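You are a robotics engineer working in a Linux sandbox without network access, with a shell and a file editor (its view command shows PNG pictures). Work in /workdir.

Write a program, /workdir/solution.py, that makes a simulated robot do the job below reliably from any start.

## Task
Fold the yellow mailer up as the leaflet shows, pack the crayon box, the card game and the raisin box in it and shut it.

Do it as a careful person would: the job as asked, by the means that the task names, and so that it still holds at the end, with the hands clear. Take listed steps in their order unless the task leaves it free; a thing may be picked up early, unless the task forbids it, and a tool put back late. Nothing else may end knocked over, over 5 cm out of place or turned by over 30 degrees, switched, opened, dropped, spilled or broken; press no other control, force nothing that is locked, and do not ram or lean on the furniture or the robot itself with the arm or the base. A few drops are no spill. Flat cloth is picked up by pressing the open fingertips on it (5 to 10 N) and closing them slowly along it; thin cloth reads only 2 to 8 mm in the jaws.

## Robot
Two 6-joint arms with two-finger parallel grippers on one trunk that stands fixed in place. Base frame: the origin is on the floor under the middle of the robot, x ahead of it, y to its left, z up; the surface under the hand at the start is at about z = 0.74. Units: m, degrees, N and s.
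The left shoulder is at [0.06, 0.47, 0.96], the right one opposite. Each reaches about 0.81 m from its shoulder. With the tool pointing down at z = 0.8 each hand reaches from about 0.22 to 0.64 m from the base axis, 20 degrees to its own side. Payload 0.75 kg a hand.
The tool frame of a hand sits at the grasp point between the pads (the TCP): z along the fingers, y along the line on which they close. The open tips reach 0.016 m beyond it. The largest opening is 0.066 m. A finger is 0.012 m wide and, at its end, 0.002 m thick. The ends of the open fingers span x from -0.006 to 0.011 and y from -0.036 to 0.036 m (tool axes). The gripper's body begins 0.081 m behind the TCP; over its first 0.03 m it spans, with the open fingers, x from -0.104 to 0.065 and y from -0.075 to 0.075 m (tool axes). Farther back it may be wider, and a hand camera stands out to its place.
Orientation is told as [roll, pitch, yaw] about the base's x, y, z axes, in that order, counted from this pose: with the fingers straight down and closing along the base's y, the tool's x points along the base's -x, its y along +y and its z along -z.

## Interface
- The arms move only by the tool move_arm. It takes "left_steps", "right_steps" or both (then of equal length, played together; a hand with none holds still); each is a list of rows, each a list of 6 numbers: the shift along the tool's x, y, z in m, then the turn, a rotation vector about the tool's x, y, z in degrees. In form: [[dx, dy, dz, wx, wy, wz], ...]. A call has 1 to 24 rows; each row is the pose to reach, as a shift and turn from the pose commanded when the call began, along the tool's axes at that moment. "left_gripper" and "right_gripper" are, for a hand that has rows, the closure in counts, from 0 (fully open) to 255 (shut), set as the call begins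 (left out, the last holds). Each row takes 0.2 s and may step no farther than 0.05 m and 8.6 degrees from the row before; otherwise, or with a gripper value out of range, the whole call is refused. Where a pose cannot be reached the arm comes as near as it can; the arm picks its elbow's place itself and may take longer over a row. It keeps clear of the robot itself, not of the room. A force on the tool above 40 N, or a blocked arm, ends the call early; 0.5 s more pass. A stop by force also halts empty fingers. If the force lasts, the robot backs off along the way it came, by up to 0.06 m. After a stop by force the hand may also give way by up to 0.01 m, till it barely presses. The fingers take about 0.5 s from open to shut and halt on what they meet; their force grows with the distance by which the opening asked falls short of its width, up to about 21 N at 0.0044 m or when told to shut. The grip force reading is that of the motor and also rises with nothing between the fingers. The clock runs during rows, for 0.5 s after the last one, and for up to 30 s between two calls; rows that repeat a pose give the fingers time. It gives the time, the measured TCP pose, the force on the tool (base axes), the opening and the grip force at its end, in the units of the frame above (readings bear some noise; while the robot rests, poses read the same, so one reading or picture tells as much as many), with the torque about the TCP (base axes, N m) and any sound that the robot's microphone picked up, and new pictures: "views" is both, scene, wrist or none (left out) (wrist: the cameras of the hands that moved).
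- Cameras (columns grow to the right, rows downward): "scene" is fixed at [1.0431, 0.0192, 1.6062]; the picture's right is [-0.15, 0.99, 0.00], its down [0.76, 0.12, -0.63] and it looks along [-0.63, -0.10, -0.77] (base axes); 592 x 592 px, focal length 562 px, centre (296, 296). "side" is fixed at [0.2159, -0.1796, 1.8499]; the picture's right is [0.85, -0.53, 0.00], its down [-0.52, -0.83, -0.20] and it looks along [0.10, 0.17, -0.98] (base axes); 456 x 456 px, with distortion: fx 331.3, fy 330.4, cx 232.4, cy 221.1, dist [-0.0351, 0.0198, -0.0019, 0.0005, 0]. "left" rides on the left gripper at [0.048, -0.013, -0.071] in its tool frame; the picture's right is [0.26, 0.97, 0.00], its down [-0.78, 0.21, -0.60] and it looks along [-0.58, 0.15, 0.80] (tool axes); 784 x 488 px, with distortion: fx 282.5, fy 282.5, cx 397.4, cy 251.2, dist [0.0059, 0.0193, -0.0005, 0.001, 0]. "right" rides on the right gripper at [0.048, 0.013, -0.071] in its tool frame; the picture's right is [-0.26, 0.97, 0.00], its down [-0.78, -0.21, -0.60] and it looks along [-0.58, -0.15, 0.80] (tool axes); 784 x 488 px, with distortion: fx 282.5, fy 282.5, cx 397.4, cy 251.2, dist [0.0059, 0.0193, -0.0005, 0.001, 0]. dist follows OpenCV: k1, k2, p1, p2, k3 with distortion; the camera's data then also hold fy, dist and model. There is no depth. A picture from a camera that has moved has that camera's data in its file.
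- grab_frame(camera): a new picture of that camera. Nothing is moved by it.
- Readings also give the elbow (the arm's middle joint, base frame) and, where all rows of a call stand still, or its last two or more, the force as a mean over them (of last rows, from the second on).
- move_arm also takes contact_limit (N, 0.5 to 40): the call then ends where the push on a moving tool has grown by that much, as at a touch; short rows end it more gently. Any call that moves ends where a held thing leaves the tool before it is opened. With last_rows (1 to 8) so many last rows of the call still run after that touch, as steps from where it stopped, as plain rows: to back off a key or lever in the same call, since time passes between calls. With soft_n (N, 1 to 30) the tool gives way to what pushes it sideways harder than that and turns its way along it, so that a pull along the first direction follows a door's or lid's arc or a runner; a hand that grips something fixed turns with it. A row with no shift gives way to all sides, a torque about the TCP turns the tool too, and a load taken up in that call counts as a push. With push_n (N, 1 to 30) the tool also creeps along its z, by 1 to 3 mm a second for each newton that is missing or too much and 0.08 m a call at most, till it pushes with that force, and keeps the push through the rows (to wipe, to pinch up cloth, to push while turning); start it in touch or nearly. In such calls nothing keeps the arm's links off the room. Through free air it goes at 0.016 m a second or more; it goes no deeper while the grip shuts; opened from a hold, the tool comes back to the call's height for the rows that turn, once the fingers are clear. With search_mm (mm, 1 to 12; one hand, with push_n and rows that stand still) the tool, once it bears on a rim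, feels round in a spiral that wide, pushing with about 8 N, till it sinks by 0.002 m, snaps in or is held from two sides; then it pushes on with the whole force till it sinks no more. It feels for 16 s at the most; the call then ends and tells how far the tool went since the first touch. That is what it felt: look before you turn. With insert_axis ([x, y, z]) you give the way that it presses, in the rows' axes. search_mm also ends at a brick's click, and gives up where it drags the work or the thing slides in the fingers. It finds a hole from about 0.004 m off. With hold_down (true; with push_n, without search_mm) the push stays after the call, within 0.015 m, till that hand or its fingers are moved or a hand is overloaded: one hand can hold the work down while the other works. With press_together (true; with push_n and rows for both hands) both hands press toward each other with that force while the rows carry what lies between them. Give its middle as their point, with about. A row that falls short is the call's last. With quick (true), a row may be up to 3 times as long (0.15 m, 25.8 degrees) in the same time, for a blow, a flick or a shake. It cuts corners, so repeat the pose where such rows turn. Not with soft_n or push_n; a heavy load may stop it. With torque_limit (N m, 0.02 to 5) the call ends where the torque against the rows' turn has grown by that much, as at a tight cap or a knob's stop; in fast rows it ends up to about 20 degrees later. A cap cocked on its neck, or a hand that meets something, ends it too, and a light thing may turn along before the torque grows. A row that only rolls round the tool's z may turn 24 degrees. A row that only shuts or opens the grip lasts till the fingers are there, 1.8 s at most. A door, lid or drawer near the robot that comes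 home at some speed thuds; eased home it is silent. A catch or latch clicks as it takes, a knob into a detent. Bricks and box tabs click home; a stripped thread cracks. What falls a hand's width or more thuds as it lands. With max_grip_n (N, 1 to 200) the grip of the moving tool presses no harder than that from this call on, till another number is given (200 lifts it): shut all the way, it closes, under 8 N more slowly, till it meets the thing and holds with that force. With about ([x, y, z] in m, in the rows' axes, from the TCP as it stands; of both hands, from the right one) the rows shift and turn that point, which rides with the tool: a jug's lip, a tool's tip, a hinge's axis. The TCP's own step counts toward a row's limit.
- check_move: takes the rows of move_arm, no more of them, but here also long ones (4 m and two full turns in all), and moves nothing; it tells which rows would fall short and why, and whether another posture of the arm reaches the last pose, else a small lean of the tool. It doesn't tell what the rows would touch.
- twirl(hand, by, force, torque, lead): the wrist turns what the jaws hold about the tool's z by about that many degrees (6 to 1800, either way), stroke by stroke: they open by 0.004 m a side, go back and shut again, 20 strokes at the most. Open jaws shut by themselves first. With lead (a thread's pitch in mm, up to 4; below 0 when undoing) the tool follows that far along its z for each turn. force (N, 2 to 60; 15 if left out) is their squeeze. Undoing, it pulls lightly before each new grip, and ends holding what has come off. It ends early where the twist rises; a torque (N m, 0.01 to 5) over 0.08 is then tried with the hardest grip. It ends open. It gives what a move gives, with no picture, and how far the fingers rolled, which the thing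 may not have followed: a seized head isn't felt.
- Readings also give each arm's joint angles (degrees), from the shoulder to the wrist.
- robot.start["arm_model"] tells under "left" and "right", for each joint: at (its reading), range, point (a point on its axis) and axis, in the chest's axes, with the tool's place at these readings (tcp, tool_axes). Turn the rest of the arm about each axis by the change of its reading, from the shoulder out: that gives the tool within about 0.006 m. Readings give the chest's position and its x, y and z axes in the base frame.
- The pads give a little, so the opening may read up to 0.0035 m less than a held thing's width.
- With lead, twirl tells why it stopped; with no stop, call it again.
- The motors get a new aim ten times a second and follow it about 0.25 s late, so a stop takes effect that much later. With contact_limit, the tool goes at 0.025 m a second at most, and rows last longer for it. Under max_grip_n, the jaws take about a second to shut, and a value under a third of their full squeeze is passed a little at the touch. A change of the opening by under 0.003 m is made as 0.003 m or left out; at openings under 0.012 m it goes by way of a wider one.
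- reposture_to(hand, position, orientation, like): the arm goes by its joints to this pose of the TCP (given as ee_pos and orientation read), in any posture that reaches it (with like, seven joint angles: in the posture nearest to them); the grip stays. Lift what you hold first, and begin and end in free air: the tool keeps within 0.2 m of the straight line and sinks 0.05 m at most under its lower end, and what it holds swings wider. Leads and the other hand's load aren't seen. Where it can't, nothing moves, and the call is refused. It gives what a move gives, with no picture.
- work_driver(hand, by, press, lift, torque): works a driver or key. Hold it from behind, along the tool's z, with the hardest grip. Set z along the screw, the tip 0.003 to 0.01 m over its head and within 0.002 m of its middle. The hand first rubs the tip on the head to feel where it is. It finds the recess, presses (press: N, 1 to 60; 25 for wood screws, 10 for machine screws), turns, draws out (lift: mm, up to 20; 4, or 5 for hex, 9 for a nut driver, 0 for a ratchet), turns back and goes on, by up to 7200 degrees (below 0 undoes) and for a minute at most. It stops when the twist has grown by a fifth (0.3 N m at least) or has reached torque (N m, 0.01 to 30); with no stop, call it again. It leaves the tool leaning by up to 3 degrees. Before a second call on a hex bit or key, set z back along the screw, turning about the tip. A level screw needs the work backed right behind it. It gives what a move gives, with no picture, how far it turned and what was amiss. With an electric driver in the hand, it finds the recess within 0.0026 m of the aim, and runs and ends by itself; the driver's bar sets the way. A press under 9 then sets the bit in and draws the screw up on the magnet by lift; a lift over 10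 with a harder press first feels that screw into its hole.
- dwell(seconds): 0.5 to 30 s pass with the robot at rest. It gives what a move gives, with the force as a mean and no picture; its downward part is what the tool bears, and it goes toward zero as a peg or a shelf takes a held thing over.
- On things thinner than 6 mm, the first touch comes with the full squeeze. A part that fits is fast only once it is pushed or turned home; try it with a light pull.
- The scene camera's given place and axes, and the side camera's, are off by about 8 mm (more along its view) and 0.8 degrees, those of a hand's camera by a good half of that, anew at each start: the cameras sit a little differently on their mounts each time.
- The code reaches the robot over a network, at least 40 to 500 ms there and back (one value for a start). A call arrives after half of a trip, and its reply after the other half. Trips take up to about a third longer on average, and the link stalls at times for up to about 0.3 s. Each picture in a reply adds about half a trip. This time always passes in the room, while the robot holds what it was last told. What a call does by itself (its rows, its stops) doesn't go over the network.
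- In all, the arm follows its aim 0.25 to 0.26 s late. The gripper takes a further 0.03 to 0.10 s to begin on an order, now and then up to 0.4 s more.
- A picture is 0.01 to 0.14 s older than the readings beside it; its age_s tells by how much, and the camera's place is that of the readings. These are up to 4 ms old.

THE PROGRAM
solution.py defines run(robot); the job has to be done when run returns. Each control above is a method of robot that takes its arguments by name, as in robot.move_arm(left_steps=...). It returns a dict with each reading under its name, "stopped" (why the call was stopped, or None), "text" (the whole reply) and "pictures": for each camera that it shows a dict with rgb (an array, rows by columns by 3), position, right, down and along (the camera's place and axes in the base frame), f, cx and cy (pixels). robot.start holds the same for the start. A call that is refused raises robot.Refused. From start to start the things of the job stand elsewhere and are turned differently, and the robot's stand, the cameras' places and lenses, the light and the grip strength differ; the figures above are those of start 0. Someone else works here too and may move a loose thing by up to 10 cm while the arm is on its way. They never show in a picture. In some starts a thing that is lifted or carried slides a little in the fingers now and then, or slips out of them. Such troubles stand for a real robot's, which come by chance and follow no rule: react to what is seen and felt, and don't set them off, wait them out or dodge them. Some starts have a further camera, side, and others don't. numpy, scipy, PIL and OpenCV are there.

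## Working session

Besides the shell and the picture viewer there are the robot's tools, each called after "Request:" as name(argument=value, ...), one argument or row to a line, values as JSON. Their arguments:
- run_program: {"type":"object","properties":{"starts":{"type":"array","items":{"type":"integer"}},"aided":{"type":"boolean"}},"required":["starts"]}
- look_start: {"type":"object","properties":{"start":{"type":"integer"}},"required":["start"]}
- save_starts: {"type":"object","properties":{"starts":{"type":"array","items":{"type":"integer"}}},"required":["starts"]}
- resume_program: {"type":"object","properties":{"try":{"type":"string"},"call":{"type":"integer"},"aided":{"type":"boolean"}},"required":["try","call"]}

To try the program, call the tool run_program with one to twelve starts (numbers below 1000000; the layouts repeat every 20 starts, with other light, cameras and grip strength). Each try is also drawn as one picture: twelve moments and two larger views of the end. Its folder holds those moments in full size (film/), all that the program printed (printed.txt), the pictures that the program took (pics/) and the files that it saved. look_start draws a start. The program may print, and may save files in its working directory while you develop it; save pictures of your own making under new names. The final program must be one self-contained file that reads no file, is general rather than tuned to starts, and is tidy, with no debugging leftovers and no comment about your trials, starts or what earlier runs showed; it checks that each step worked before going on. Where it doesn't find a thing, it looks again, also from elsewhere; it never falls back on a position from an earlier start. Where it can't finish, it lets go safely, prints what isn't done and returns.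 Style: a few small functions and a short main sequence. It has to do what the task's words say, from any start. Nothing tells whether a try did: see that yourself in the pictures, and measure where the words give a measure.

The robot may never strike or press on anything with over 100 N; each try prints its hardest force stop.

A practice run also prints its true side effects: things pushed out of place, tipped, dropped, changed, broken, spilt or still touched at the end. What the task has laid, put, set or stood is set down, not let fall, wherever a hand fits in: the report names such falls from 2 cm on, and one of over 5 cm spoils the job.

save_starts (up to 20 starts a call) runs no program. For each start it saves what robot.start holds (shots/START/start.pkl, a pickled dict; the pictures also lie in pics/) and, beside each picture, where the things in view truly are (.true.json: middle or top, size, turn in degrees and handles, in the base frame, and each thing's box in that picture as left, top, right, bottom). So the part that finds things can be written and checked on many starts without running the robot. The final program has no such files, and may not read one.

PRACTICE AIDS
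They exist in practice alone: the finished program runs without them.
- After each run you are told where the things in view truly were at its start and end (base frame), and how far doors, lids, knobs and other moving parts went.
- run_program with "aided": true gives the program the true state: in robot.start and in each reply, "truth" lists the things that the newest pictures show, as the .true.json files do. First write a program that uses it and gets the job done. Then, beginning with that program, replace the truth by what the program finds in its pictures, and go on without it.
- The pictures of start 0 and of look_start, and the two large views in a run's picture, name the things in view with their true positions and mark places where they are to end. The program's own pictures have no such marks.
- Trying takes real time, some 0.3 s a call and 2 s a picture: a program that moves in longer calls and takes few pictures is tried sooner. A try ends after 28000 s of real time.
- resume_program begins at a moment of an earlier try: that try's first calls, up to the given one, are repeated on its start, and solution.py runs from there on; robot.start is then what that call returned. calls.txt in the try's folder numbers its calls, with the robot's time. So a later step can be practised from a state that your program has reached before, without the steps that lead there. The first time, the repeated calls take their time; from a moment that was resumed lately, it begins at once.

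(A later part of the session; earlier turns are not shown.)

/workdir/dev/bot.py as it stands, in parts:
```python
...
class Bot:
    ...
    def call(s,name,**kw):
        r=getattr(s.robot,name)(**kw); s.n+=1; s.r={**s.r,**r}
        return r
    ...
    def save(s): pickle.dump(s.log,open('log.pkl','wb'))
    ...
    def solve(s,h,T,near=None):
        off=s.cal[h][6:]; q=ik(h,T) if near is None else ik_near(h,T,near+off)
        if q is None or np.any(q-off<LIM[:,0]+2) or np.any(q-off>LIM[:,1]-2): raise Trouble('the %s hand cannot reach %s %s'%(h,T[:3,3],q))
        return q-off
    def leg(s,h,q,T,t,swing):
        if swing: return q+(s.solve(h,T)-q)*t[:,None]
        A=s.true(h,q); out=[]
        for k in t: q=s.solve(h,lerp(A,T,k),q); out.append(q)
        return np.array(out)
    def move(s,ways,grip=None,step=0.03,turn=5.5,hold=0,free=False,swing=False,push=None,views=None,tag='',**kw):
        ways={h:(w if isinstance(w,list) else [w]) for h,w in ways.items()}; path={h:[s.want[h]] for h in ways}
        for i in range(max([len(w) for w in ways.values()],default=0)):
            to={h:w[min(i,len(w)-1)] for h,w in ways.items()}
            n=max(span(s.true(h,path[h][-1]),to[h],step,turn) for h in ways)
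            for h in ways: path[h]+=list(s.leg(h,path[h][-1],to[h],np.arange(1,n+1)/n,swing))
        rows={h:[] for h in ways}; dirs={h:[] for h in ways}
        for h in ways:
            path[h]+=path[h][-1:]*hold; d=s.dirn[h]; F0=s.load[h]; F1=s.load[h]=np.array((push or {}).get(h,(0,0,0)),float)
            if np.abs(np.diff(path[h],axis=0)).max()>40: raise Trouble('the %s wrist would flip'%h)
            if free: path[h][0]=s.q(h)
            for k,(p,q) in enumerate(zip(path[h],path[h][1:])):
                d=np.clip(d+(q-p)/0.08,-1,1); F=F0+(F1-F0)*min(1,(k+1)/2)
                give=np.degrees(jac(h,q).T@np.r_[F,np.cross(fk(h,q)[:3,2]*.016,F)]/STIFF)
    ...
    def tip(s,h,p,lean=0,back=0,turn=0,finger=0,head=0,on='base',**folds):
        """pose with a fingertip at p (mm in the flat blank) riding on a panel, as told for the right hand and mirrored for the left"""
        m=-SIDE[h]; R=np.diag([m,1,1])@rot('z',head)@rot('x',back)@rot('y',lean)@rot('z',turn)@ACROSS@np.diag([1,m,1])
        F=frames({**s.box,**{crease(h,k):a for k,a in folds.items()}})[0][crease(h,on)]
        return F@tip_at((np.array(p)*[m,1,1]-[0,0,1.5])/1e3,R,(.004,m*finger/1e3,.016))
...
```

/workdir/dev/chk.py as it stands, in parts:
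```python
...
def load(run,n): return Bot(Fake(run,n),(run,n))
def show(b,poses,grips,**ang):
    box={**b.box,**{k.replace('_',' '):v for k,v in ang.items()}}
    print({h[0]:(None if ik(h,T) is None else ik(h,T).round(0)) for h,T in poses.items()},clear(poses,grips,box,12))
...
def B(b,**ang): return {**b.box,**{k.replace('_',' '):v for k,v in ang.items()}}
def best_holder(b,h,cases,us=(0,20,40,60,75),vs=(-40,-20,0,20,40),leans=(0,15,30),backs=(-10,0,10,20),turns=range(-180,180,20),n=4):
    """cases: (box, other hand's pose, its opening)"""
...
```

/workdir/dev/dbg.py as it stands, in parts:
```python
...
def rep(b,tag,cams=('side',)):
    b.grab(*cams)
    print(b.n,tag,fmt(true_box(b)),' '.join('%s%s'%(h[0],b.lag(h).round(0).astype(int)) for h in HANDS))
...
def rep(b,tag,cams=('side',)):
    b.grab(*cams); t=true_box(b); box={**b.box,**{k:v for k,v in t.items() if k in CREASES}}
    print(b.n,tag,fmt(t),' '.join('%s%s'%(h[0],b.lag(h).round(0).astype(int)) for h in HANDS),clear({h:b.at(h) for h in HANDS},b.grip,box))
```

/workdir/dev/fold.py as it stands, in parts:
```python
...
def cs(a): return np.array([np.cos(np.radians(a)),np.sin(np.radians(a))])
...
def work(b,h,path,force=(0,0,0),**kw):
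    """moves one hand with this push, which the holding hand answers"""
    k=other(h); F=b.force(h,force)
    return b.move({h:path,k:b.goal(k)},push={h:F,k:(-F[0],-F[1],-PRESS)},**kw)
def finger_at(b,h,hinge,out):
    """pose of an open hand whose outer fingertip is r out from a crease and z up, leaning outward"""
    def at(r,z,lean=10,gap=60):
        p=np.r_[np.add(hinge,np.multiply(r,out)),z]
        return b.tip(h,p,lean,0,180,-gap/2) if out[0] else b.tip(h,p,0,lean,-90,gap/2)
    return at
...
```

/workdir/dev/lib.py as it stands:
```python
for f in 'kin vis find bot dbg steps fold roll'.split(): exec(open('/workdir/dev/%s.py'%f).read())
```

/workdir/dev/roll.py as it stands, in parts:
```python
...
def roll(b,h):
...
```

```bash
cd /workdir/dev; python3 - <<'E'
s=open('bot.py').read()
s=s.replace("            for h in ways: path[h]+=list(s.leg(","            if swing: n=max([n]+[int(np.abs(s.solve(h,to[h])-path[h][-1]).max()/turn)+1 for h in ways])\n            for h in ways: path[h]+=list(s.leg(")
open('bot.py','w').write(s)
E
cp e1.py e_roll.py
cat > e1.py <<'E'
def run(robot):
    b=Bot(robot,('027_start16',85)); h='right'
    try:
        at=finger_at(b,h,(94.8,85),(1,0)); tip=lambda a:at(*(38*cs(a)+1.5*cs(a-90)+[0,1.5]),25)
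        for top,wait in ((140,0),(160,0),(178,0),(178,25)):
            b.move({h:[tip(a) for a in np.arange(top,100,-12)[::-1]]},step=.01,hold=1,push={h:(0,0,-2 if top>170 else 0)}); rep(b,'top%d'%top)
            if wait: b.call('dwell',seconds=wait)
            b.move({h:[tip(a) for a in np.arange(top,45,-12)]},step=.004,hold=1); rep(b,'rest')
        b.move({h:[tip(a) for a in (70,90)]},step=.005,hold=1); rep(b,'90')
        b.move({h:[tip(a) for a in (70,45)]},step=.005,hold=1); rep(b,'rest')
    finally: b.save()
E
./mk e1.py
```

```text
(no output)
```

Request:
resume_program(
  try="027_start16",
  call=85,
  aided=true,
)

```text
start 16: the program ran to its end; ended at 198 s after 21 calls; force stops 0; side effects: parcel is still touched; picture: runs/031_start16/film.png
truly, at the start (base frame, m): yellow mailer middle [0.35, 0.145, 0.741], turned 146.0 degrees; crayon box middle [0.357, 0.363, 0.748], turned -25.0 degrees; yellow mailer inside top [0.348, 0.142, 0.743], turned 146.0 degrees; card game middle [0.551, -0.341, 0.749], turned -67.0 degrees; raisin box middle [0.368, -0.368, 0.749], turned 21.0 degrees; yellow mailer front wall middle [0.4, 0.219, 0.741], turned to 0.0 degrees (shut 90.0, open 0.0); yellow mailer left lid wing middle [0.344, -0.064, 0.741], turned to 0.0 degrees (shut 90.0, open 0.0); yellow mailer right front ear middle [0.299, 0.284, 0.741], turned to -0.0 degrees (shut 90.0, open 0.0); yellow mailer right outer wall middle [0.241, 0.218, 0.741], turned to -0.0 degrees (shut 90.0, open 0.0); yellow mailer left front ear middle [0.499, 0.151, 0.741], turned to -0.0 degrees (shut 90.0, open 0.0); yellow mailer back wall middle [0.301, 0.071, 0.741], turned to -0.0 degrees (shut 90.0, open 0.0); yellow mailer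 tuck flap middle [0.206, -0.072, 0.741], turned to -0.0 degrees (shut 90.0, open 0.0); yellow mailer left outer wall middle [0.459, 0.072, 0.741], turned to -0.0 degrees (shut 90.0, open 0.0); yellow mailer right wall top middle [0.211, 0.238, 0.741], turned to -0.0 degrees (shut 90.0, open 0.0); yellow mailer lid middle [0.252, -0.002, 0.741], turned to -0.0 degrees (shut 90.0, open 0.0); yellow mailer right back ear middle [0.202, 0.139, 0.741], turned to 0.0 degrees (shut 90.0, open 0.0)
truly, at the end (base frame, m): yellow mailer middle [0.302, 0.0, 0.741], turned -92.0 degrees; crayon box middle [0.357, 0.363, 0.748], turned -25.0 degrees; card game middle [0.551, -0.341, 0.749], turned -67.0 degrees; raisin box middle [0.368, -0.368, 0.749], turned 21.0 degrees; yellow mailer right back ear middle [0.387, -0.091, 0.766], turned to 103.7 degrees (shut 90.0, open 0.0); yellow mailer left outer wall middle [0.306, 0.131, 0.742], turned to 0.0 degrees (shut 90.0, open 0.0); yellow mailer left back ear middle [0.393, 0.103, 0.764], turned to 64.2 degrees (shut 90.0, open 0.0); yellow mailer right lid wing middle [0.476, -0.116, 0.742], turned to 0.0 degrees (shut 90.0, open 0.0); yellow mailer back wall middle [0.392, -0.002, 0.741], turned to -0.0 degrees (shut 90.0, open 0.0); yellow mailer right outer wall middle [0.298, -0.131, 0.741], turned to -0.0 degrees (shut 90.0, open 0.0); yellow mailer front wall middle [0.214, 0.003, 0.742], turned to 0.0 degrees (shut 90.0, open 0.0); yellow mailer left front ear middle [0.218, 0.123, 0.742], turned to 0.1 degrees (shut 90.0, open 0.0); yellow mailer left wall top middle [0.308, 0.167, 0.742], turned to 0.2 degrees (shut 90.0, open 0.0); yellow mailer right wall top middle [0.297, -0.166, 0.742], turned to 0.1 degrees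 (shut 90.0, open 0.0); yellow mailer right inner wall middle [0.296, -0.202, 0.742], turned to 0.0 degrees (shut 90.0, open 0.0); yellow mailer lid middle [0.479, -0.005, 0.742], turned to 0.0 degrees (shut 90.0, open 0.0)
truly, parts that move: yellow mailer front wall turns from 90 (shut) to 0 (open) degrees: 0 at the start, 0 to 0 on the way, 0 at the end; yellow mailer left lid wing turns from 90 (shut) to 0 (open) degrees: 0 at the start, 0 to 0 on the way, 0 at the end; yellow mailer right front ear turns from 90 (shut) to 0 (open) degrees: -0 at the start, -0 to -0 on the way, 0 at the end; yellow mailer right outer wall turns from 90 (shut) to 0 (open) degrees: -0 at the start, -0 to -0 on the way, -0 at the end; yellow mailer left front ear turns from 90 (shut) to 0 (open) degrees: -0 at the start, -0 to 0.1 on the way, 0.1 at the end; yellow mailer back wall turns from 90 (shut) to 0 (open) degrees: -0 at the start, -0 to -0 on the way, -0 at the end; yellow mailer tuck flap turns from 90 (shut) to 0 (open) degrees: -0 at the start, -0 to -0 on the way, -0 at the end; yellow mailer left outer wall turns from 90 (shut) to 0 (open) degrees: -0 at the start, -0 to -0 on the way, 0 at the end
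87 top140 LBE=64 RBE=140 | 302 0 -92 t0 l[ 2 -2  0] r[1 3 1] hands:15
89 rest LBE=64 RBE=73 | 302 0 -92 t0 l[ 2 -2  0] r[0 1 0] 
91 top160 LBE=64 RBE=160 | 302 0 -92 t0 l[ 2 -2  0] r[1 2 1] hands:7
93 rest LBE=64 RBE=84 | 302 0 -92 t0 l[ 2 -2  0] r[-1  1  0] 
95 top178 LBE=64 RBE=172 | 302 0 -92 t0 l[ 2 -2  0] r[4 2 4] hands:12
97 rest LBE=64 RBE=94 | 302 0 -92 t0 l[ 2 -2  0] r[0 1 0] 
99 top178 LBE=64 RBE=172 | 302 0 -92 t0 l[ 2 -2  0] r[4 1 4] hands:12
102 rest LBE=64 RBE=104 | 302 0 -92 t0 l[ 2 -2  0] r[ 1  2 -1] 
104 90 LBE=64 RBE=104 | 302 0 -92 t0 l[ 2 -2  0] r[ 1  0 -1] 
106 rest LBE=64 RBE=104 | 302 0 -92 t0 l[ 2 -2  0] r[0 1 1]
```

```bash
cd /workdir
cd dev; cat > t.py <<'E'
exec(open('chk.py').read())
b=load('027_start16',105); b.box.update({'back':30,'left back ear':92,'right back ear':92,'x':.395,'yaw':-90})
at=finger_at(b,'right',(20,-56.5),(0,-1)); cases=[(B(b,front=0),at(70,0),.06),(B(b,front=48),at(43,48),.06)]
for lean,u,gap in ((20,55,30),):
    P=lambda r,z,back:b.tip('right',(u,-56.5-r,z),lean,back,-90,gap/2)
    cases+=[(B(b,front=90),P(1,48,15),.03),(B(b,front=130),P(-29,38,15),.03),(B(b,front=172),P(-46,9,15),.03)]
    for c in cases: show(b,{'right':c[1]},{'right':c[2]},front=c[0]['front'])
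    best_holder(b,'left',cases,us=(30,45,60),vs=(22,),leans=(0,10,20),backs=(-10,0,10),turns=range(-180,180,20),n=5)
print('ears')
b=load('011_start16',40); at=finger_at(b,'right',(94.8,85),(1,0))
for gap in (60,30):
  cases=[(B(b,right_back_ear=a,left_back_ear=92),at(*(38*cs(a)+[0,3]),25,gap),gap/1e3) for a in (120,172)]
  best_holder(b,'left',cases,us=(45,60,72),vs=(0,15,30),leans=(0,10,20),backs=(0,10,20),turns=range(-180,180,20),n=3)
E
python3 t.py | sed 's/array//g; s/  */ /g'
```

```text
{'r': ([ 66., 44., 82., -12., 50., -17.])} 
{'r': ([ 63., 41., 78., -11., 57., -21.])} 
{'r': ([ 55., 29., 104., -0., 22., -37.])} 
{'r': ([ 52., 33., 100., 3., 23., -43.])} 
{'r': ([ 50., 38., 97., 5., 21., -47.])} 
(30, 22, 20, 0, 100) [164. 15. 16.] [ -46. 49. 76. -21. 43. -112.]
(60, 22, 20, -10, -160) [194. 17. 17.] [-41. 51. 72. -27. 54. -7.]
(45, 22, 10, -10, 160) [203. 17. 15.] [-44. 57. 58. -15. 66. -59.]
(60, 22, 20, -10, -140) [194. 16. 19.] [-41. 51. 72. -27. 54. 12.]
(45, 22, 10, 0, 100) [164. 11. 15.] [ -47. 50. 70. -9. 52. -122.]
ears
(72, 0, 10, 0, 100) [55. 38. 44.] [ -55. 36. 100. -10. 37. -125.]
(72, 0, 10, 0, 80) [54. 38. 40.] [ -55. 36. 100. -10. 37. -145.]
(72, 15, 10, 10, 100) [50. 39. 43.] [ -57. 35. 103. 5. 28. -139.]
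(72, 0, 10, 10, 140) [46. inf 47.] [ -59. 34. 105. 6. 28. -101.]
(72, 0, 10, 10, 160) [57. inf 43.] [-59. 34. 104. 6. 28. -81.]
(60, 0, 10, 0, 100) [54. 38. 42.] [ -56. 37. 97. -10. 38. -127.]
```

```bash
cd /workdir; ls dev; wc -l dev/*.py
```

```text
010_start2.seen
010_start3.seen
an.py
avg.npy
bot.py
chk.py
dbg.py
e1.py
e2.py
e_roll.py
ex.py
find.py
fits.pkl
fold.py
kin.py
last
lib.py
mk
mont
roll.py
steps.py
t.py
t2.py
t3.py
t4.py
t5.py
vis.py
vis0.py
   30 dev/an.py
   94 dev/bot.py
   32 dev/chk.py
   50 dev/dbg.py
   11 dev/e1.py
   22 dev/e2.py
   10 dev/e_roll.py
   19 dev/ex.py
   18 dev/find.py
   69 dev/fold.py
   79 dev/kin.py
    1 dev/lib.py
   34 dev/roll.py
   50 dev/steps.py
   13 dev/t.py
   17 dev/t2.py
   15 dev/t3.py
    9 dev/t4.py
   11 dev/t5.py
  117 dev/vis.py
   11 dev/vis0.py
  712 total
```

```bash
cd /workdir/dev; cat kin.py bot.py
```

```text
import numpy as np, cv2, pickle, os
from scipy.spatial.transform import Rotation as Rot
np.set_printoptions(precision=4,suppress=True,linewidth=170)
HANDS=('left','right')
SIDE={'left':1.0,'right':-1.0}
DOWN=np.diag([-1.0,1.0,-1.0])
def rot(axis,deg):
    a=np.radians(deg); c,s=np.cos(a),np.sin(a)
    if axis=='x': return np.array([[1,0,0],[0,c,-s],[0,s,c]])
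    if axis=='y': return np.array([[c,0,s],[0,1,0],[-s,0,c]])
    return np.array([[c,-s,0],[s,c,0],[0,0,1]])
def pose(p,R=None):
    T=np.eye(4); T[:3,3]=p
    if R is not None: T[:3,:3]=R
    return T
def inv(T): return pose(-T[:3,:3].T@T[:3,3],T[:3,:3].T)
def apply(T,P): return np.asarray(P,float)@T[:3,:3].T+T[:3,3]
def rotvec(R): return Rot.from_matrix(R).as_rotvec(degrees=True)
def from_rpy(o): return Rot.from_euler('xyz',o,degrees=True).as_matrix()@DOWN
def to_rpy(R): return Rot.from_matrix(R@DOWN).as_euler('xyz',degrees=True)
def read_pose(r,h): return pose(r[h+'_ee_pos'],from_rpy(r[h+'_orientation']))
def read_q(r,h):
    q=r[h+'_joint angles']; s=SIDE[h]
    return np.array([-s*q[0],q[1],q[3],-s*q[4],q[5],-s*q[6]])
WRIST_TO_TCP=0.1997
TOOL=np.array([[0,0,1.],[0,1,0],[-1,0,0]])
def fk(h,q,chain=False):
    S=np.array([0.06,0.47*SIDE[h],0.96])
    R1=rot('z',q[0]); R2=R1@rot('y',q[1]); E=S+R2@[0.06,0,0.3]
    R3=R2@rot('y',q[2]-90); W=E+R3@[0.3,0,0]
    R4=R3@rot('x',q[3]); R5=R4@rot('y',q[4]); R6=R5@rot('x',q[5])
    T=pose(W+R6[:,0]*WRIST_TO_TCP,R6@TOOL)
    if chain: return T,[S,S,E,W,W,W],[R1[:,2],R1[:,1],R1[:,1],R3[:,0],R4[:,1],R5[:,0]]
    return T
def jac(h,q):
    T,P,A=fk(h,q,True)
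    return np.array([np.r_[np.cross(a,T[:3,3]-p),a] for p,a in zip(P,A)]).T
LIM=np.array([[-175,175],[-104,70],[2,178],[-175,175],[-105,126],[-175,175]])
def ik(h,T):
    S=np.array([0.06,0.47*SIDE[h],0.96]); d=T[:3,3]-T[:3,2]*WRIST_TO_TCP-S
    r=np.hypot(d[0],d[1]); L=np.linalg.norm(d); a=np.hypot(.06,.3); b=0.3
    if L>a+b-1e-4: return None
    up=np.arctan2(r,d[2])-np.arccos((a*a+L*L-b*b)/(2*a*L))
    bend=np.pi-np.arccos((a*a+b*b-L*L)/(2*a*b)); off=np.arctan2(.06,.3)
    q=np.degrees([np.arctan2(d[1],d[0]),up-off,bend+off])
    M=(rot('z',q[0])@rot('y',q[1]+q[2]-90)).T@T[:3,:3]@TOOL.T
    return np.r_[q,np.degrees([np.arctan2(M[1,0],-M[2,0]),np.arccos(np.clip(M[0,0],-1,1)),np.arctan2(M[0,1],M[0,2])])]
def reachable(h,T,m=3):
    q=ik(h,T)
    return q is not None and np.all(q>LIM[:,0]+m) and np.all(q<LIM[:,1]-m) and q[2]>22
def lerp(A,B,t):
    w=rotvec(A[:3,:3].T@B[:3,:3])
    return pose(A[:3,3]+t*(B[:3,3]-A[:3,3]),A[:3,:3]@Rot.from_rotvec(w*t,degrees=True).as_matrix())
def aim(head,lean,roll=0.0):
    """tool leaning by lean from straight down so that the tip leads towards azimuth head; roll 0 has the fingers side by side, hand camera underneath"""
    return rot('z',head)@rot('y',-lean)@DOWN@rot('z',roll)
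def ik_near(h,T,q0):
    q=ik(h,T)
    if q is None: return None
    alt=q+[0,0,0,180,-2*q[4],180]; best=None
    for c in (q,alt):
        c=c.copy(); c[[3,5]]=q0[[3,5]]+(c[[3,5]]-q0[[3,5]]+180)%360-180
        if best is None or np.abs(c-q0).sum()<np.abs(best-q0).sum(): best=c
    return best
def path_ok(h,poses,q0,m=2):
    for T in poses:
        q=ik_near(h,T,q0)
        if q is None or np.any(q<LIM[:,0]+m) or np.any(q>LIM[:,1]-m) or np.abs(q-q0).max()>40: return False
        q0=q
    return True
PLAY=np.array([0.12,0.83,0.45,0.33,0.28,0.35])
SAG=np.array([0,0.24,-0.22,1.3,0.6,9.0])
def sag(h,q):
    T,P,A=fk(h,q,True); S,E,W=P[0],P[2],P[3]; G=W+T[:3,2]*0.08
    loads=[((S+E)/2,7.8,2),((E+W)/2,5.9,4),(G,8.8,6),(G-T[:3,0]*0.06,1.5,6)]
    return SAG*np.array([sum(np.cross(p-P[j],[0,0,-w])@A[j] for p,w,n in loads if j<n) for j in range(6)])
def tip_at(p,R,off=(0,0,0.016)): return pose(np.asarray(p)-R@np.asarray(off),R)
def counts(w): return int(np.clip(round(255*(1-w/0.066)),0,255))
STIFF=np.array([50,265,227,10,37,10.])
STIFF=np.array([50,265,227,10,37,10.])
ACROSS=np.array([[0,1,0],[1,0,0],[0,0,-1.]])
class Trouble(Exception): pass
class Bot:
    KEEP=('n','cmd','want','bias','dirn','grip','cal','box','mem','load')
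    def __init__(s,robot,resume=None):
        s.robot=robot; s.r=robot.start; s.log=[]; s.n=0; s.cal=new_cal(); s.box=None; s.mem={}
        s.cmd={h:pose(np.array(s.r[h+'_ee_pos'])+[0,0,0.003],DOWN) for h in HANDS}
        s.want={h:s.q(h) for h in HANDS}
        s.bias={h:np.array([0,-0.75,0.5,-0.2*SIDE[h],0.55,0.2*SIDE[h]]) for h in HANDS}
        s.dirn={h:np.zeros(6) for h in HANDS}; s.load={h:np.zeros(3) for h in HANDS}
        s.grip={h:0.066 for h in HANDS}
        if resume:
            s.log=[x for x in pickle.load(open('/workdir/runs/%s/log.pkl'%resume[0],'rb')) if x['n']<=resume[1]][-1:]
            for k in s.KEEP: setattr(s,k,copy.deepcopy(s.log[-1][k]))
            s.r={**s.log[-1]['r'],**s.r}
    def call(s,name,**kw):
        r=getattr(s.robot,name)(**kw); s.n+=1; s.r={**s.r,**r}
        return r
    def note(s,tag=''):
        r={k:v for k,v in s.r.items() if k not in('text','arm_model')}
        if s.log and s.log[-1]['n']==s.n: s.log.pop()
        s.log.append(dict(copy.deepcopy({k:getattr(s,k) for k in s.KEEP}),tag=tag,r=r))
    def save(s): pickle.dump(s.log,open('log.pkl','wb'))
    def q(s,h): return read_joints(s.r,h)
    def true(s,h,q): return fk(h,q+s.cal[h][6:])
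    def at(s,h): return s.true(h,s.q(h))
    def goal(s,h): return s.true(h,s.want[h])
    def solve(s,h,T,near=None):
        off=s.cal[h][6:]; q=ik(h,T) if near is None else ik_near(h,T,near+off)
        if q is None or np.any(q-off<LIM[:,0]+2) or np.any(q-off>LIM[:,1]-2): raise Trouble('the %s hand cannot reach %s %s'%(h,T[:3,3],q))
        return q-off
    def leg(s,h,q,T,t,swing):
        if swing: return q+(s.solve(h,T)-q)*t[:,None]
        A=s.true(h,q); out=[]
        for k in t: q=s.solve(h,lerp(A,T,k),q); out.append(q)
        return np.array(out)
    def move(s,ways,grip=None,step=0.03,turn=5.5,hold=0,free=False,swing=False,push=None,views=None,tag='',**kw):
        ways={h:(w if isinstance(w,list) else [w]) for h,w in ways.items()}; path={h:[s.want[h]] for h in ways}
        for i in range(max([len(w) for w in ways.values()],default=0)):
            to={h:w[min(i,len(w)-1)] for h,w in ways.items()}
            n=max(span(s.true(h,path[h][-1]),to[h],step,turn) for h in ways)
            if swing: n=max([n]+[int(np.abs(s.solve(h,to[h])-path[h][-1]).max()/turn)+1 for h in ways])
            for h in ways: path[h]+=list(s.leg(h,path[h][-1],to[h],np.arange(1,n+1)/n,swing))
        rows={h:[] for h in ways}; dirs={h:[] for h in ways}
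        for h in ways:
            path[h]+=path[h][-1:]*hold; d=s.dirn[h]; F0=s.load[h]; F1=s.load[h]=np.array((push or {}).get(h,(0,0,0)),float)
            if np.abs(np.diff(path[h],axis=0)).max()>40: raise Trouble('the %s wrist would flip'%h)
            if free: path[h][0]=s.q(h)
            for k,(p,q) in enumerate(zip(path[h],path[h][1:])):
                d=np.clip(d+(q-p)/0.08,-1,1); F=F0+(F1-F0)*min(1,(k+1)/2)
                give=np.degrees(jac(h,q).T@np.r_[F,np.cross(fk(h,q)[:3,2]*.016,F)]/STIFF)
                d=np.where(np.abs(q-p)<.02,np.clip(d+give/.08,-1,1),d)
                rows[h].append(fk(h,q-s.bias[h]-sag(h,q)+PLAY*d+give)); dirs[h].append(d)
        N=max([len(r) for r in rows.values()],default=1+hold)
        for h in grip or {}: rows.setdefault(h,[s.cmd[h]]*N)
        todo=[]; last=s.cmd
        for k in range(N):
            n=max(span(last[h],rows[h][k],.049,8.5) for h in rows)
            todo+=[({h:lerp(last[h],rows[h][k],(j+1)/n) for h in rows},k) for j in range(n)]; last=todo[-1][0]
        for i in range(0,len(todo),24):
            a=dict(kw); part=todo[i:i+24]; end=i+24>=len(todo)
            for h in rows:
                a[h+'_steps']=[[float(x) for x in np.r_[D[:3,3],rotvec(D[:3,:3])]] for D in (inv(s.cmd[h])@T[h] for T,_ in part)]
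                if i==0 and h in (grip or {}): s.grip[h]=grip[h]; a[h+'_gripper']=counts(grip[h])
            if views and end: a['views']=views
            r=s.call('move_arm',**a); T,k=part[-1]; s.cmd.update(T)
            for h in ways: s.want[h]=path[h][k+1]; s.dirn[h]=dirs[h][k]
            if 'short' in r['text'] or r['stopped']: print('TEXT',s.n,r['stopped'],[l for l in r['text'].split('\n') if 'short' in l])
            if r['stopped'] or 'short' in r['text']:
                for h in HANDS if r['stopped'] else rows: s.cmd[h]=read_pose(s.r,h); s.want[h]=s.q(h); s.load[h]=np.zeros(3)
                s.note(tag); raise Trouble('a move was stopped: %s'%r['stopped'])
            if free and end:
                for h in ways: s.bias[h]=s.bias[h]+0.6*np.clip(s.q(h)-s.want[h],-1,1)*(np.abs(s.dirn[h])>.99)
            s.note(tag)
        return r
    def grab(s,*cams):
        out=[]
        for c in cams: out+=views_of({**s.r,**s.call('grab_frame',camera=c)}); s.note()
        return out
    def frame(s): return pose([s.box['x'],s.box['y'],s.box['z']-.0015],rot('z',s.box['yaw']))
    def tip(s,h,p,lean=0,back=0,turn=0,finger=0,head=0,on='base',**folds):
        """pose with a fingertip at p (mm in the flat blank) riding on a panel, as told for the right hand and mirrored for the left"""
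        m=-SIDE[h]; R=np.diag([m,1,1])@rot('z',head)@rot('x',back)@rot('y',lean)@rot('z',turn)@ACROSS@np.diag([1,m,1])
        F=frames({**s.box,**{crease(h,k):a for k,a in folds.items()}})[0][crease(h,on)]
        return F@tip_at((np.array(p)*[m,1,1]-[0,0,1.5])/1e3,R,(.004,m*finger/1e3,.016))
    def where(s,h,finger=0): return apply(inv(s.frame())@s.at(h),[.004,-SIDE[h]*finger/1e3,.016])*[-SIDE[h]*1e3,1e3,1e3]
    def lag(s,h): return s.frame()[:3,:3].T@(s.at(h)-s.goal(h))[:3,3]*[-SIDE[h]*1e3,1e3,1e3]
    def force(s,h,F): return s.frame()[:3,:3]@(np.array(F)*[-SIDE[h],1,1])
def span(A,B,step,turn): return max(1,int(np.ceil(max(np.linalg.norm(A[:3,3]-B[:3,3])/step,np.linalg.norm(rotvec(A[:3,:3].T@B[:3,:3]))/turn)-1e-6)))
def read_joints(r,h):
    q=read_q(r,h); p=ik_near(h,read_pose(r,h),q)
    return q if p is None or np.abs(p-q).max()>1.5 else p
def crease(h,name): name=name.replace('_wall','').replace('_',' '); return name if name in PANELS else h+' '+name
```

```bash
cd /workdir/dev; cat vis.py find.py
```

```text
from scipy.ndimage import map_coordinates
TABLE=0.74
def mirror(P): return P+[(-u,v) for u,v in P[::-1]]
def panels():
    ear=[(94.8,59),(143,59),(147,63),(147,103),(122,117.5),(94.8,119)]
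    out={'base':(None,(0,0),(0,1),mirror([(98.3,-56.5),(98.3,56.5)])),
         'front':('base',(0,-56.5),(0,-1),mirror([(4,-111.5),(9,-115),(11,-121),(94.8,-121),(94.8,-56.5)])),
         'back':('base',(0,56.5),(0,1),mirror([(94.8,56.5),(94.8,121.7)])),
         'lid':('back',(0,121.7),(0,1),mirror([(88,121.7),(88,231)])),
         'tuck':('lid',(0,231),(0,1),mirror([(82,231),(82,266),(80.5,275),(76,283.5),(68,288),(60,289.4)]))}
    for h,s in (('left',-1),('right',1)):
        for name,parent,u,outline in (
            ('front ear','front',94.8,[(u,-v) for u,v in ear]),('back ear','back',94.8,ear),
            ('wing','lid',87,[(87,125),(96.5,126.2),(109.5,132),(123,144),(142.5,170),(142.5,204.2),(87,224.3)]),
            ('outer','base',98.3,[(98.3,-57.5),(163.4,-57.5),(163.4,57.5),(98.3,57.5)]),
            ('top',h+' outer',163.4,[(163.4,-53.5),(170,-53.5),(170,53.5),(163.4,53.5)]),
            ('inner',h+' top',170,[(170,-53.5),(232.8,-50.5),(232.8,50.5),(170,53.5)])):
            out[h+' '+name]=(parent,(s*u,0),(s,0),[(s*u,v) for u,v in outline])
    return out
PANELS=panels(); CREASES=list(PANELS)[1:]
def outline_points():
    rows=[]; label=np.full((600,600),-1,'i2')
    for i,(_,_,_,P) in enumerate(PANELS.values()):
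        P=np.array(P,float); cv2.fillPoly(label,[np.round(P+300).astype('i4')],i)
        sense=np.sign(cv2.contourArea(P.astype('f4'),True))
        for a,b in zip(P,np.roll(P,-1,0)):
            L=np.linalg.norm(b-a); t=(b-a)/max(L,1e-9)
            rows+=[np.r_[i,(a+t*s)/1e3,0,sense*t[1],-sense*t[0],0] for s in np.arange(3,L-2,4)]
    rows=np.array(rows)
    return rows[:,0].astype(int),rows[:,1:4],rows[:,4:],label
EDGE_PANEL,EDGE_POINT,EDGE_OUT,LABEL=outline_points()
def screw(axis,point,deg):
    R=Rot.from_rotvec(np.asarray(axis)*deg,degrees=True).as_matrix()
    return pose(point-R@point,R)
def frames(box):
    """mid-plane frame and crease of each panel"""
    F={'base':pose([box['x'],box['y'],box['z']],rot('z',box['yaw']))}; axes={}
    for n in CREASES:
        parent,p,d,_=PANELS[n]; a=np.array([d[1],-d[0],0.]); p=np.r_[p,0]/1e3
        F[n]=F[parent]@screw(a,p,box[n]); axes[n]=(F[parent][:3,:3]@a,apply(F[parent],p))
    return F,axes
def chain(n): return [] if n=='base' else chain(PANELS[n][0])+[n]
CARRIES={c:np.array([c in chain(n) for n in PANELS]) for c in CREASES}
class View:
    def __init__(s,name,pic,q=None):
        s.name,s.q=name,q; s.K=np.array([[pic['f'],0,pic['cx']-.5],[0,pic.get('fy',pic['f']),pic['cy']-.5],[0,0,1]])
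        s.rgb=cv2.undistort(np.ascontiguousarray(pic['rgb']),s.K,np.array(pic.get('dist',[0]*5),float))
        U,_,V=np.linalg.svd(np.array([pic['right'],pic['down'],pic['along']]).T); s.told=pose(pic['position'],U@V)
        f=cv2.GaussianBlur(s.rgb.astype('f4'),(0,0),.7); s.yellow=np.minimum(f[...,0],f[...,1])-f[...,2]; s.light=f.sum(-1)
    def place(s,cal):
        x=cal[s.name]; C=s.told@pose(x[:3]/1e3,Rot.from_rotvec(x[3:6],degrees=True).as_matrix())
        s.C=C if s.q is None else fk(s.name,s.q+x[6:])@inv(fk(s.name,s.q))@C
    def project(s,P):
        Q=apply(inv(s.C),P)@s.K.T
        return Q[...,:2]/np.maximum(Q[...,2:],1e-4)
    def rays(s,px): return np.c_[px,np.ones(len(px))]@np.linalg.inv(s.K).T@s.C[:3,:3].T
    def sample(s,im,px): return map_coordinates(im,[px[...,1],px[...,0]],order=1)
def hits(view,F,px):
    """whether the rays through these pixels meet the card"""
    D=view.rays(px); hit=np.zeros(len(px),bool)
    for i,T in enumerate(F.values()):
        o=apply(inv(T),view.C[:3,3]); d=D@T[:3,:3]; t=-o[2]/(d[:,2]+1e-12)
        uv=np.clip(np.round((o[:2]+t[:,None]*d[:,:2])*1e3+300),0,599).astype(int)
        hit|=(t>0)&(LABEL[uv[:,1],uv[:,0]]==i)
    return hit
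def edges(view,F,reach):
    """silhouette points of the model and how far off the yellow ends in the picture"""
    T=np.array(list(F.values()))[EDGE_PANEL]; R=T[:,:3,:3]; up=R[:,:,2]
    P=np.einsum('nij,nj->ni',R,EDGE_POINT)+T[:,:3,3]; out=np.einsum('nij,nj->ni',R,EDGE_OUT)
    m=np.cross(np.cross(up,out),P-view.C[:3,3]); m*=np.sign((m*out).sum(1))[:,None]/np.linalg.norm(m,axis=1)[:,None]
    P=P+up*.0015*np.sign((m*up).sum(1))[:,None]; p=view.project(P); H,W=view.light.shape
    n=m@view.C[:3,:2]; n/=np.linalg.norm(n,axis=1)[:,None]; gain=((view.project(P+m*1e-3)-p)*n).sum(1)
    i=np.flatnonzero((apply(inv(view.C),P)[:,2]>.03)&(p>5).all(1)&(p<[W-5,H-5]).all(1))
    i=i[~hits(view,F,p[i]+3*n[i])&~hits(view,F,p[i]+(3+reach*gain[i,None]/2)*n[i])]
    L=np.clip(reach*gain[i],2.5,40); s=np.arange(-44,44.1,.5)[None if reach>5 else slice(56,121)].ravel()
    G=p[i,None]+s[None,:,None]*n[i,None]; y=view.sample(view.yellow,G); b=view.sample(view.light,G)
    g=(y[:,5:-9]-y[:,9:-5])*((y[:,:-14]>.17*(b[:,:-14]+30))&(y[:,14:]<.12*(b[:,14:]+30))&(b[:,14:]>.55*b[:,:-14]))
    s=s[7:-7]; k=np.argmax(g*np.exp(-.5*(s/L[:,None])**2)*(np.abs(s)<1.5*L[:,None]),1); j=np.arange(len(i))
    w=np.maximum(y[:,5:-9]-y[:,9:-5],0)**2*(np.abs(s-s[k,None])<1.6)
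    ok=(g[j,k]>8)&(np.abs(s[k])<1.5*L); d=(w*s).sum(1)/(w.sum(1)+1e-9); i=i[ok]
    return P[i],m[i],d[ok]/gain[i],gain[i],EDGE_PANEL[i]
CAL_SD={'hand':np.array([4,4,4,.5,.5,.5,.5,.3,.3,1.5,1.5,1.5]),'fixed':np.array([8,8,12,.8,.8,.8])}
def lever(P,m,axis,point): return np.cross(axis,P-point).__mul__(m).sum(1)*17.453
def fit(views,box,sd,cal,tune=(),reaches=(20,12,8,5,3,3),info=None):
    """Gauss-Newton fit of the box entries named in sd, and of the cameras named in tune, to the yellow outline (mm, degrees)"""
    keys=list(sd); box=dict(box); unit=np.array([1e-3 if k in tuple('xyz') else 1 for k in keys])
    at={c:len(keys)+sum(len(cal[k]) for k in tune[:i]) for i,c in enumerate(tune)}
    prior=np.concatenate([[sd[k] for k in keys]]+[CAL_SD['hand' if c in HANDS else 'fixed'] for c in tune])**-2.0
    x=np.concatenate([np.zeros(len(keys))]+[cal[c] for c in tune]); start=np.array([box[k] for k in keys])
    for reach in reaches:
        F,axes=frames(box); A=np.diag(prior); g=-prior*x; seen=[]
        for v in views:
            v.place(cal); P,m,d,gain,panel=edges(v,F,reach); J=np.zeros((len(P),len(x)))
            for j,k in enumerate(keys):
                J[:,j]=m[:,'xyz'.index(k)] if k in tuple('xyz') else lever(P,m,[0,0,1],F['base'][:3,3]) if k=='yaw' else lever(P,m,*axes[k])*CARRIES[k][panel]
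            own=-np.column_stack([m@v.C[:3,:3]]+[lever(P,m,a,v.C[:3,3]) for a in v.C[:3,:3].T])
            if v.name in tune:
                j=at[v.name]; J[:,j:j+6]=own
                if v.q is not None: J[:,j+6:j+12]=-np.column_stack([lever(P,m,a,p) for p,a in zip(*fk(v.name,v.q,True)[1:])])
            noise=np.hypot(np.hypot(.6/gain,.6),reach/6); w=.2/noise**2/(1+(d/(1.5*noise))**2)
            B=own.T@(own*w[:,None])+np.diag(np.array([.4]*3+[.08]*3)**-2); X=J.T@(own*w[:,None])@np.linalg.inv(B)
            A+=J.T@(J*w[:,None])-X@(own.T@(J*w[:,None])); g+=J.T@(w*d)-X@(own.T@(w*d)); seen.append((d,panel,P,m,gain))
        x=x+np.linalg.solve(A,g); box.update(zip(keys,start+x[:len(keys)]*unit))
        for c in tune: cal[c]=x[at[c]:at[c]+len(cal[c])]
    if info is not None: info.update(seen=seen,sd=np.sqrt(np.diag(np.linalg.inv(A))))
    return box
def flat(x,y,yaw): return dict({c:0.0 for c in CREASES},x=x,y=y,z=TABLE+.0015,yaw=yaw)
def new_cal(): return {'left':np.zeros(12),'right':np.zeros(12),'scene':np.zeros(6),'side':np.zeros(6)}
def views_of(r): return [View(c,p,read_joints(r,c) if c in HANDS else None) for c,p in r['pictures'].items()]
def draw(v,box,cal,reach=3):
    v.place(cal); F,_=frames(box); im=v.rgb.copy()
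    for n,T in F.items():
        P=apply(T,np.c_[np.array(PANELS[n][3])/1e3,np.zeros(len(PANELS[n][3]))])
        if (apply(inv(v.C),P)[:,2]>.02).all(): cv2.polylines(im,[np.round(v.project(P)*8).astype('i4')],True,(0,0,255),1,cv2.LINE_AA,3)
    P,m,d,gain,_=edges(v,F,reach)
    for p in v.project(P+m*d[:,None]/1e3): im[int(np.clip(p[1]+.5,0,im.shape[0]-1)),int(np.clip(p[0]+.5,0,im.shape[1]-1))]=(255,0,0)
    return im
GRID=0.005
GX,GY=np.meshgrid(np.arange(-.1,.9,GRID),np.arange(-.7,.7,GRID),indexing='ij')
def from_above(view,cal,height):
    """pixels of the table grid at this height, and which of them lie in the picture"""
    view.place(cal); P=np.stack([GX,GY,0*GX+height],-1); px=view.project(P)
    return px,(apply(inv(view.C),P)[...,2]>.03)&(view.sample(view.light,px)>10)
def find_blank(views,cal):
    votes=np.zeros(GX.shape,'f4'); seen=np.zeros(GX.shape,'f4')
    for v in views:
        px,ok=from_above(v,cal,TABLE+.003); y=v.sample(v.yellow,px); b=v.sample(v.light,px); card=ok&(y>.17*(b+30))
        if card.sum()<50: continue
        bare=ok&~card&(b>.9*np.median(b[card])); votes+=card*1.-bare; seen+=card|bare
    votes/=np.maximum(seen,1); a=np.arange(-62,63)*GRID*1e3; P=np.stack(np.meshgrid(a,a,indexing='ij'),-1); best=(-1,)
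    for yaw in range(-180,180,4):
        uv=np.clip(np.round(P@rot('z',yaw)[:2,:2]+300),0,599).astype(int); shape=(LABEL[uv[...,1],uv[...,0]]>=0).astype('f4')
        score=cv2.filter2D(votes,-1,2*shape-cv2.dilate(shape,np.ones((9,9))),borderType=cv2.BORDER_CONSTANT)/shape.sum()
        k=np.unravel_index(score.argmax(),score.shape); best=max(best,(score[k],GX[k],GY[k],yaw))
    return flat(*best[1:]) if best[0]>.3 else None
```

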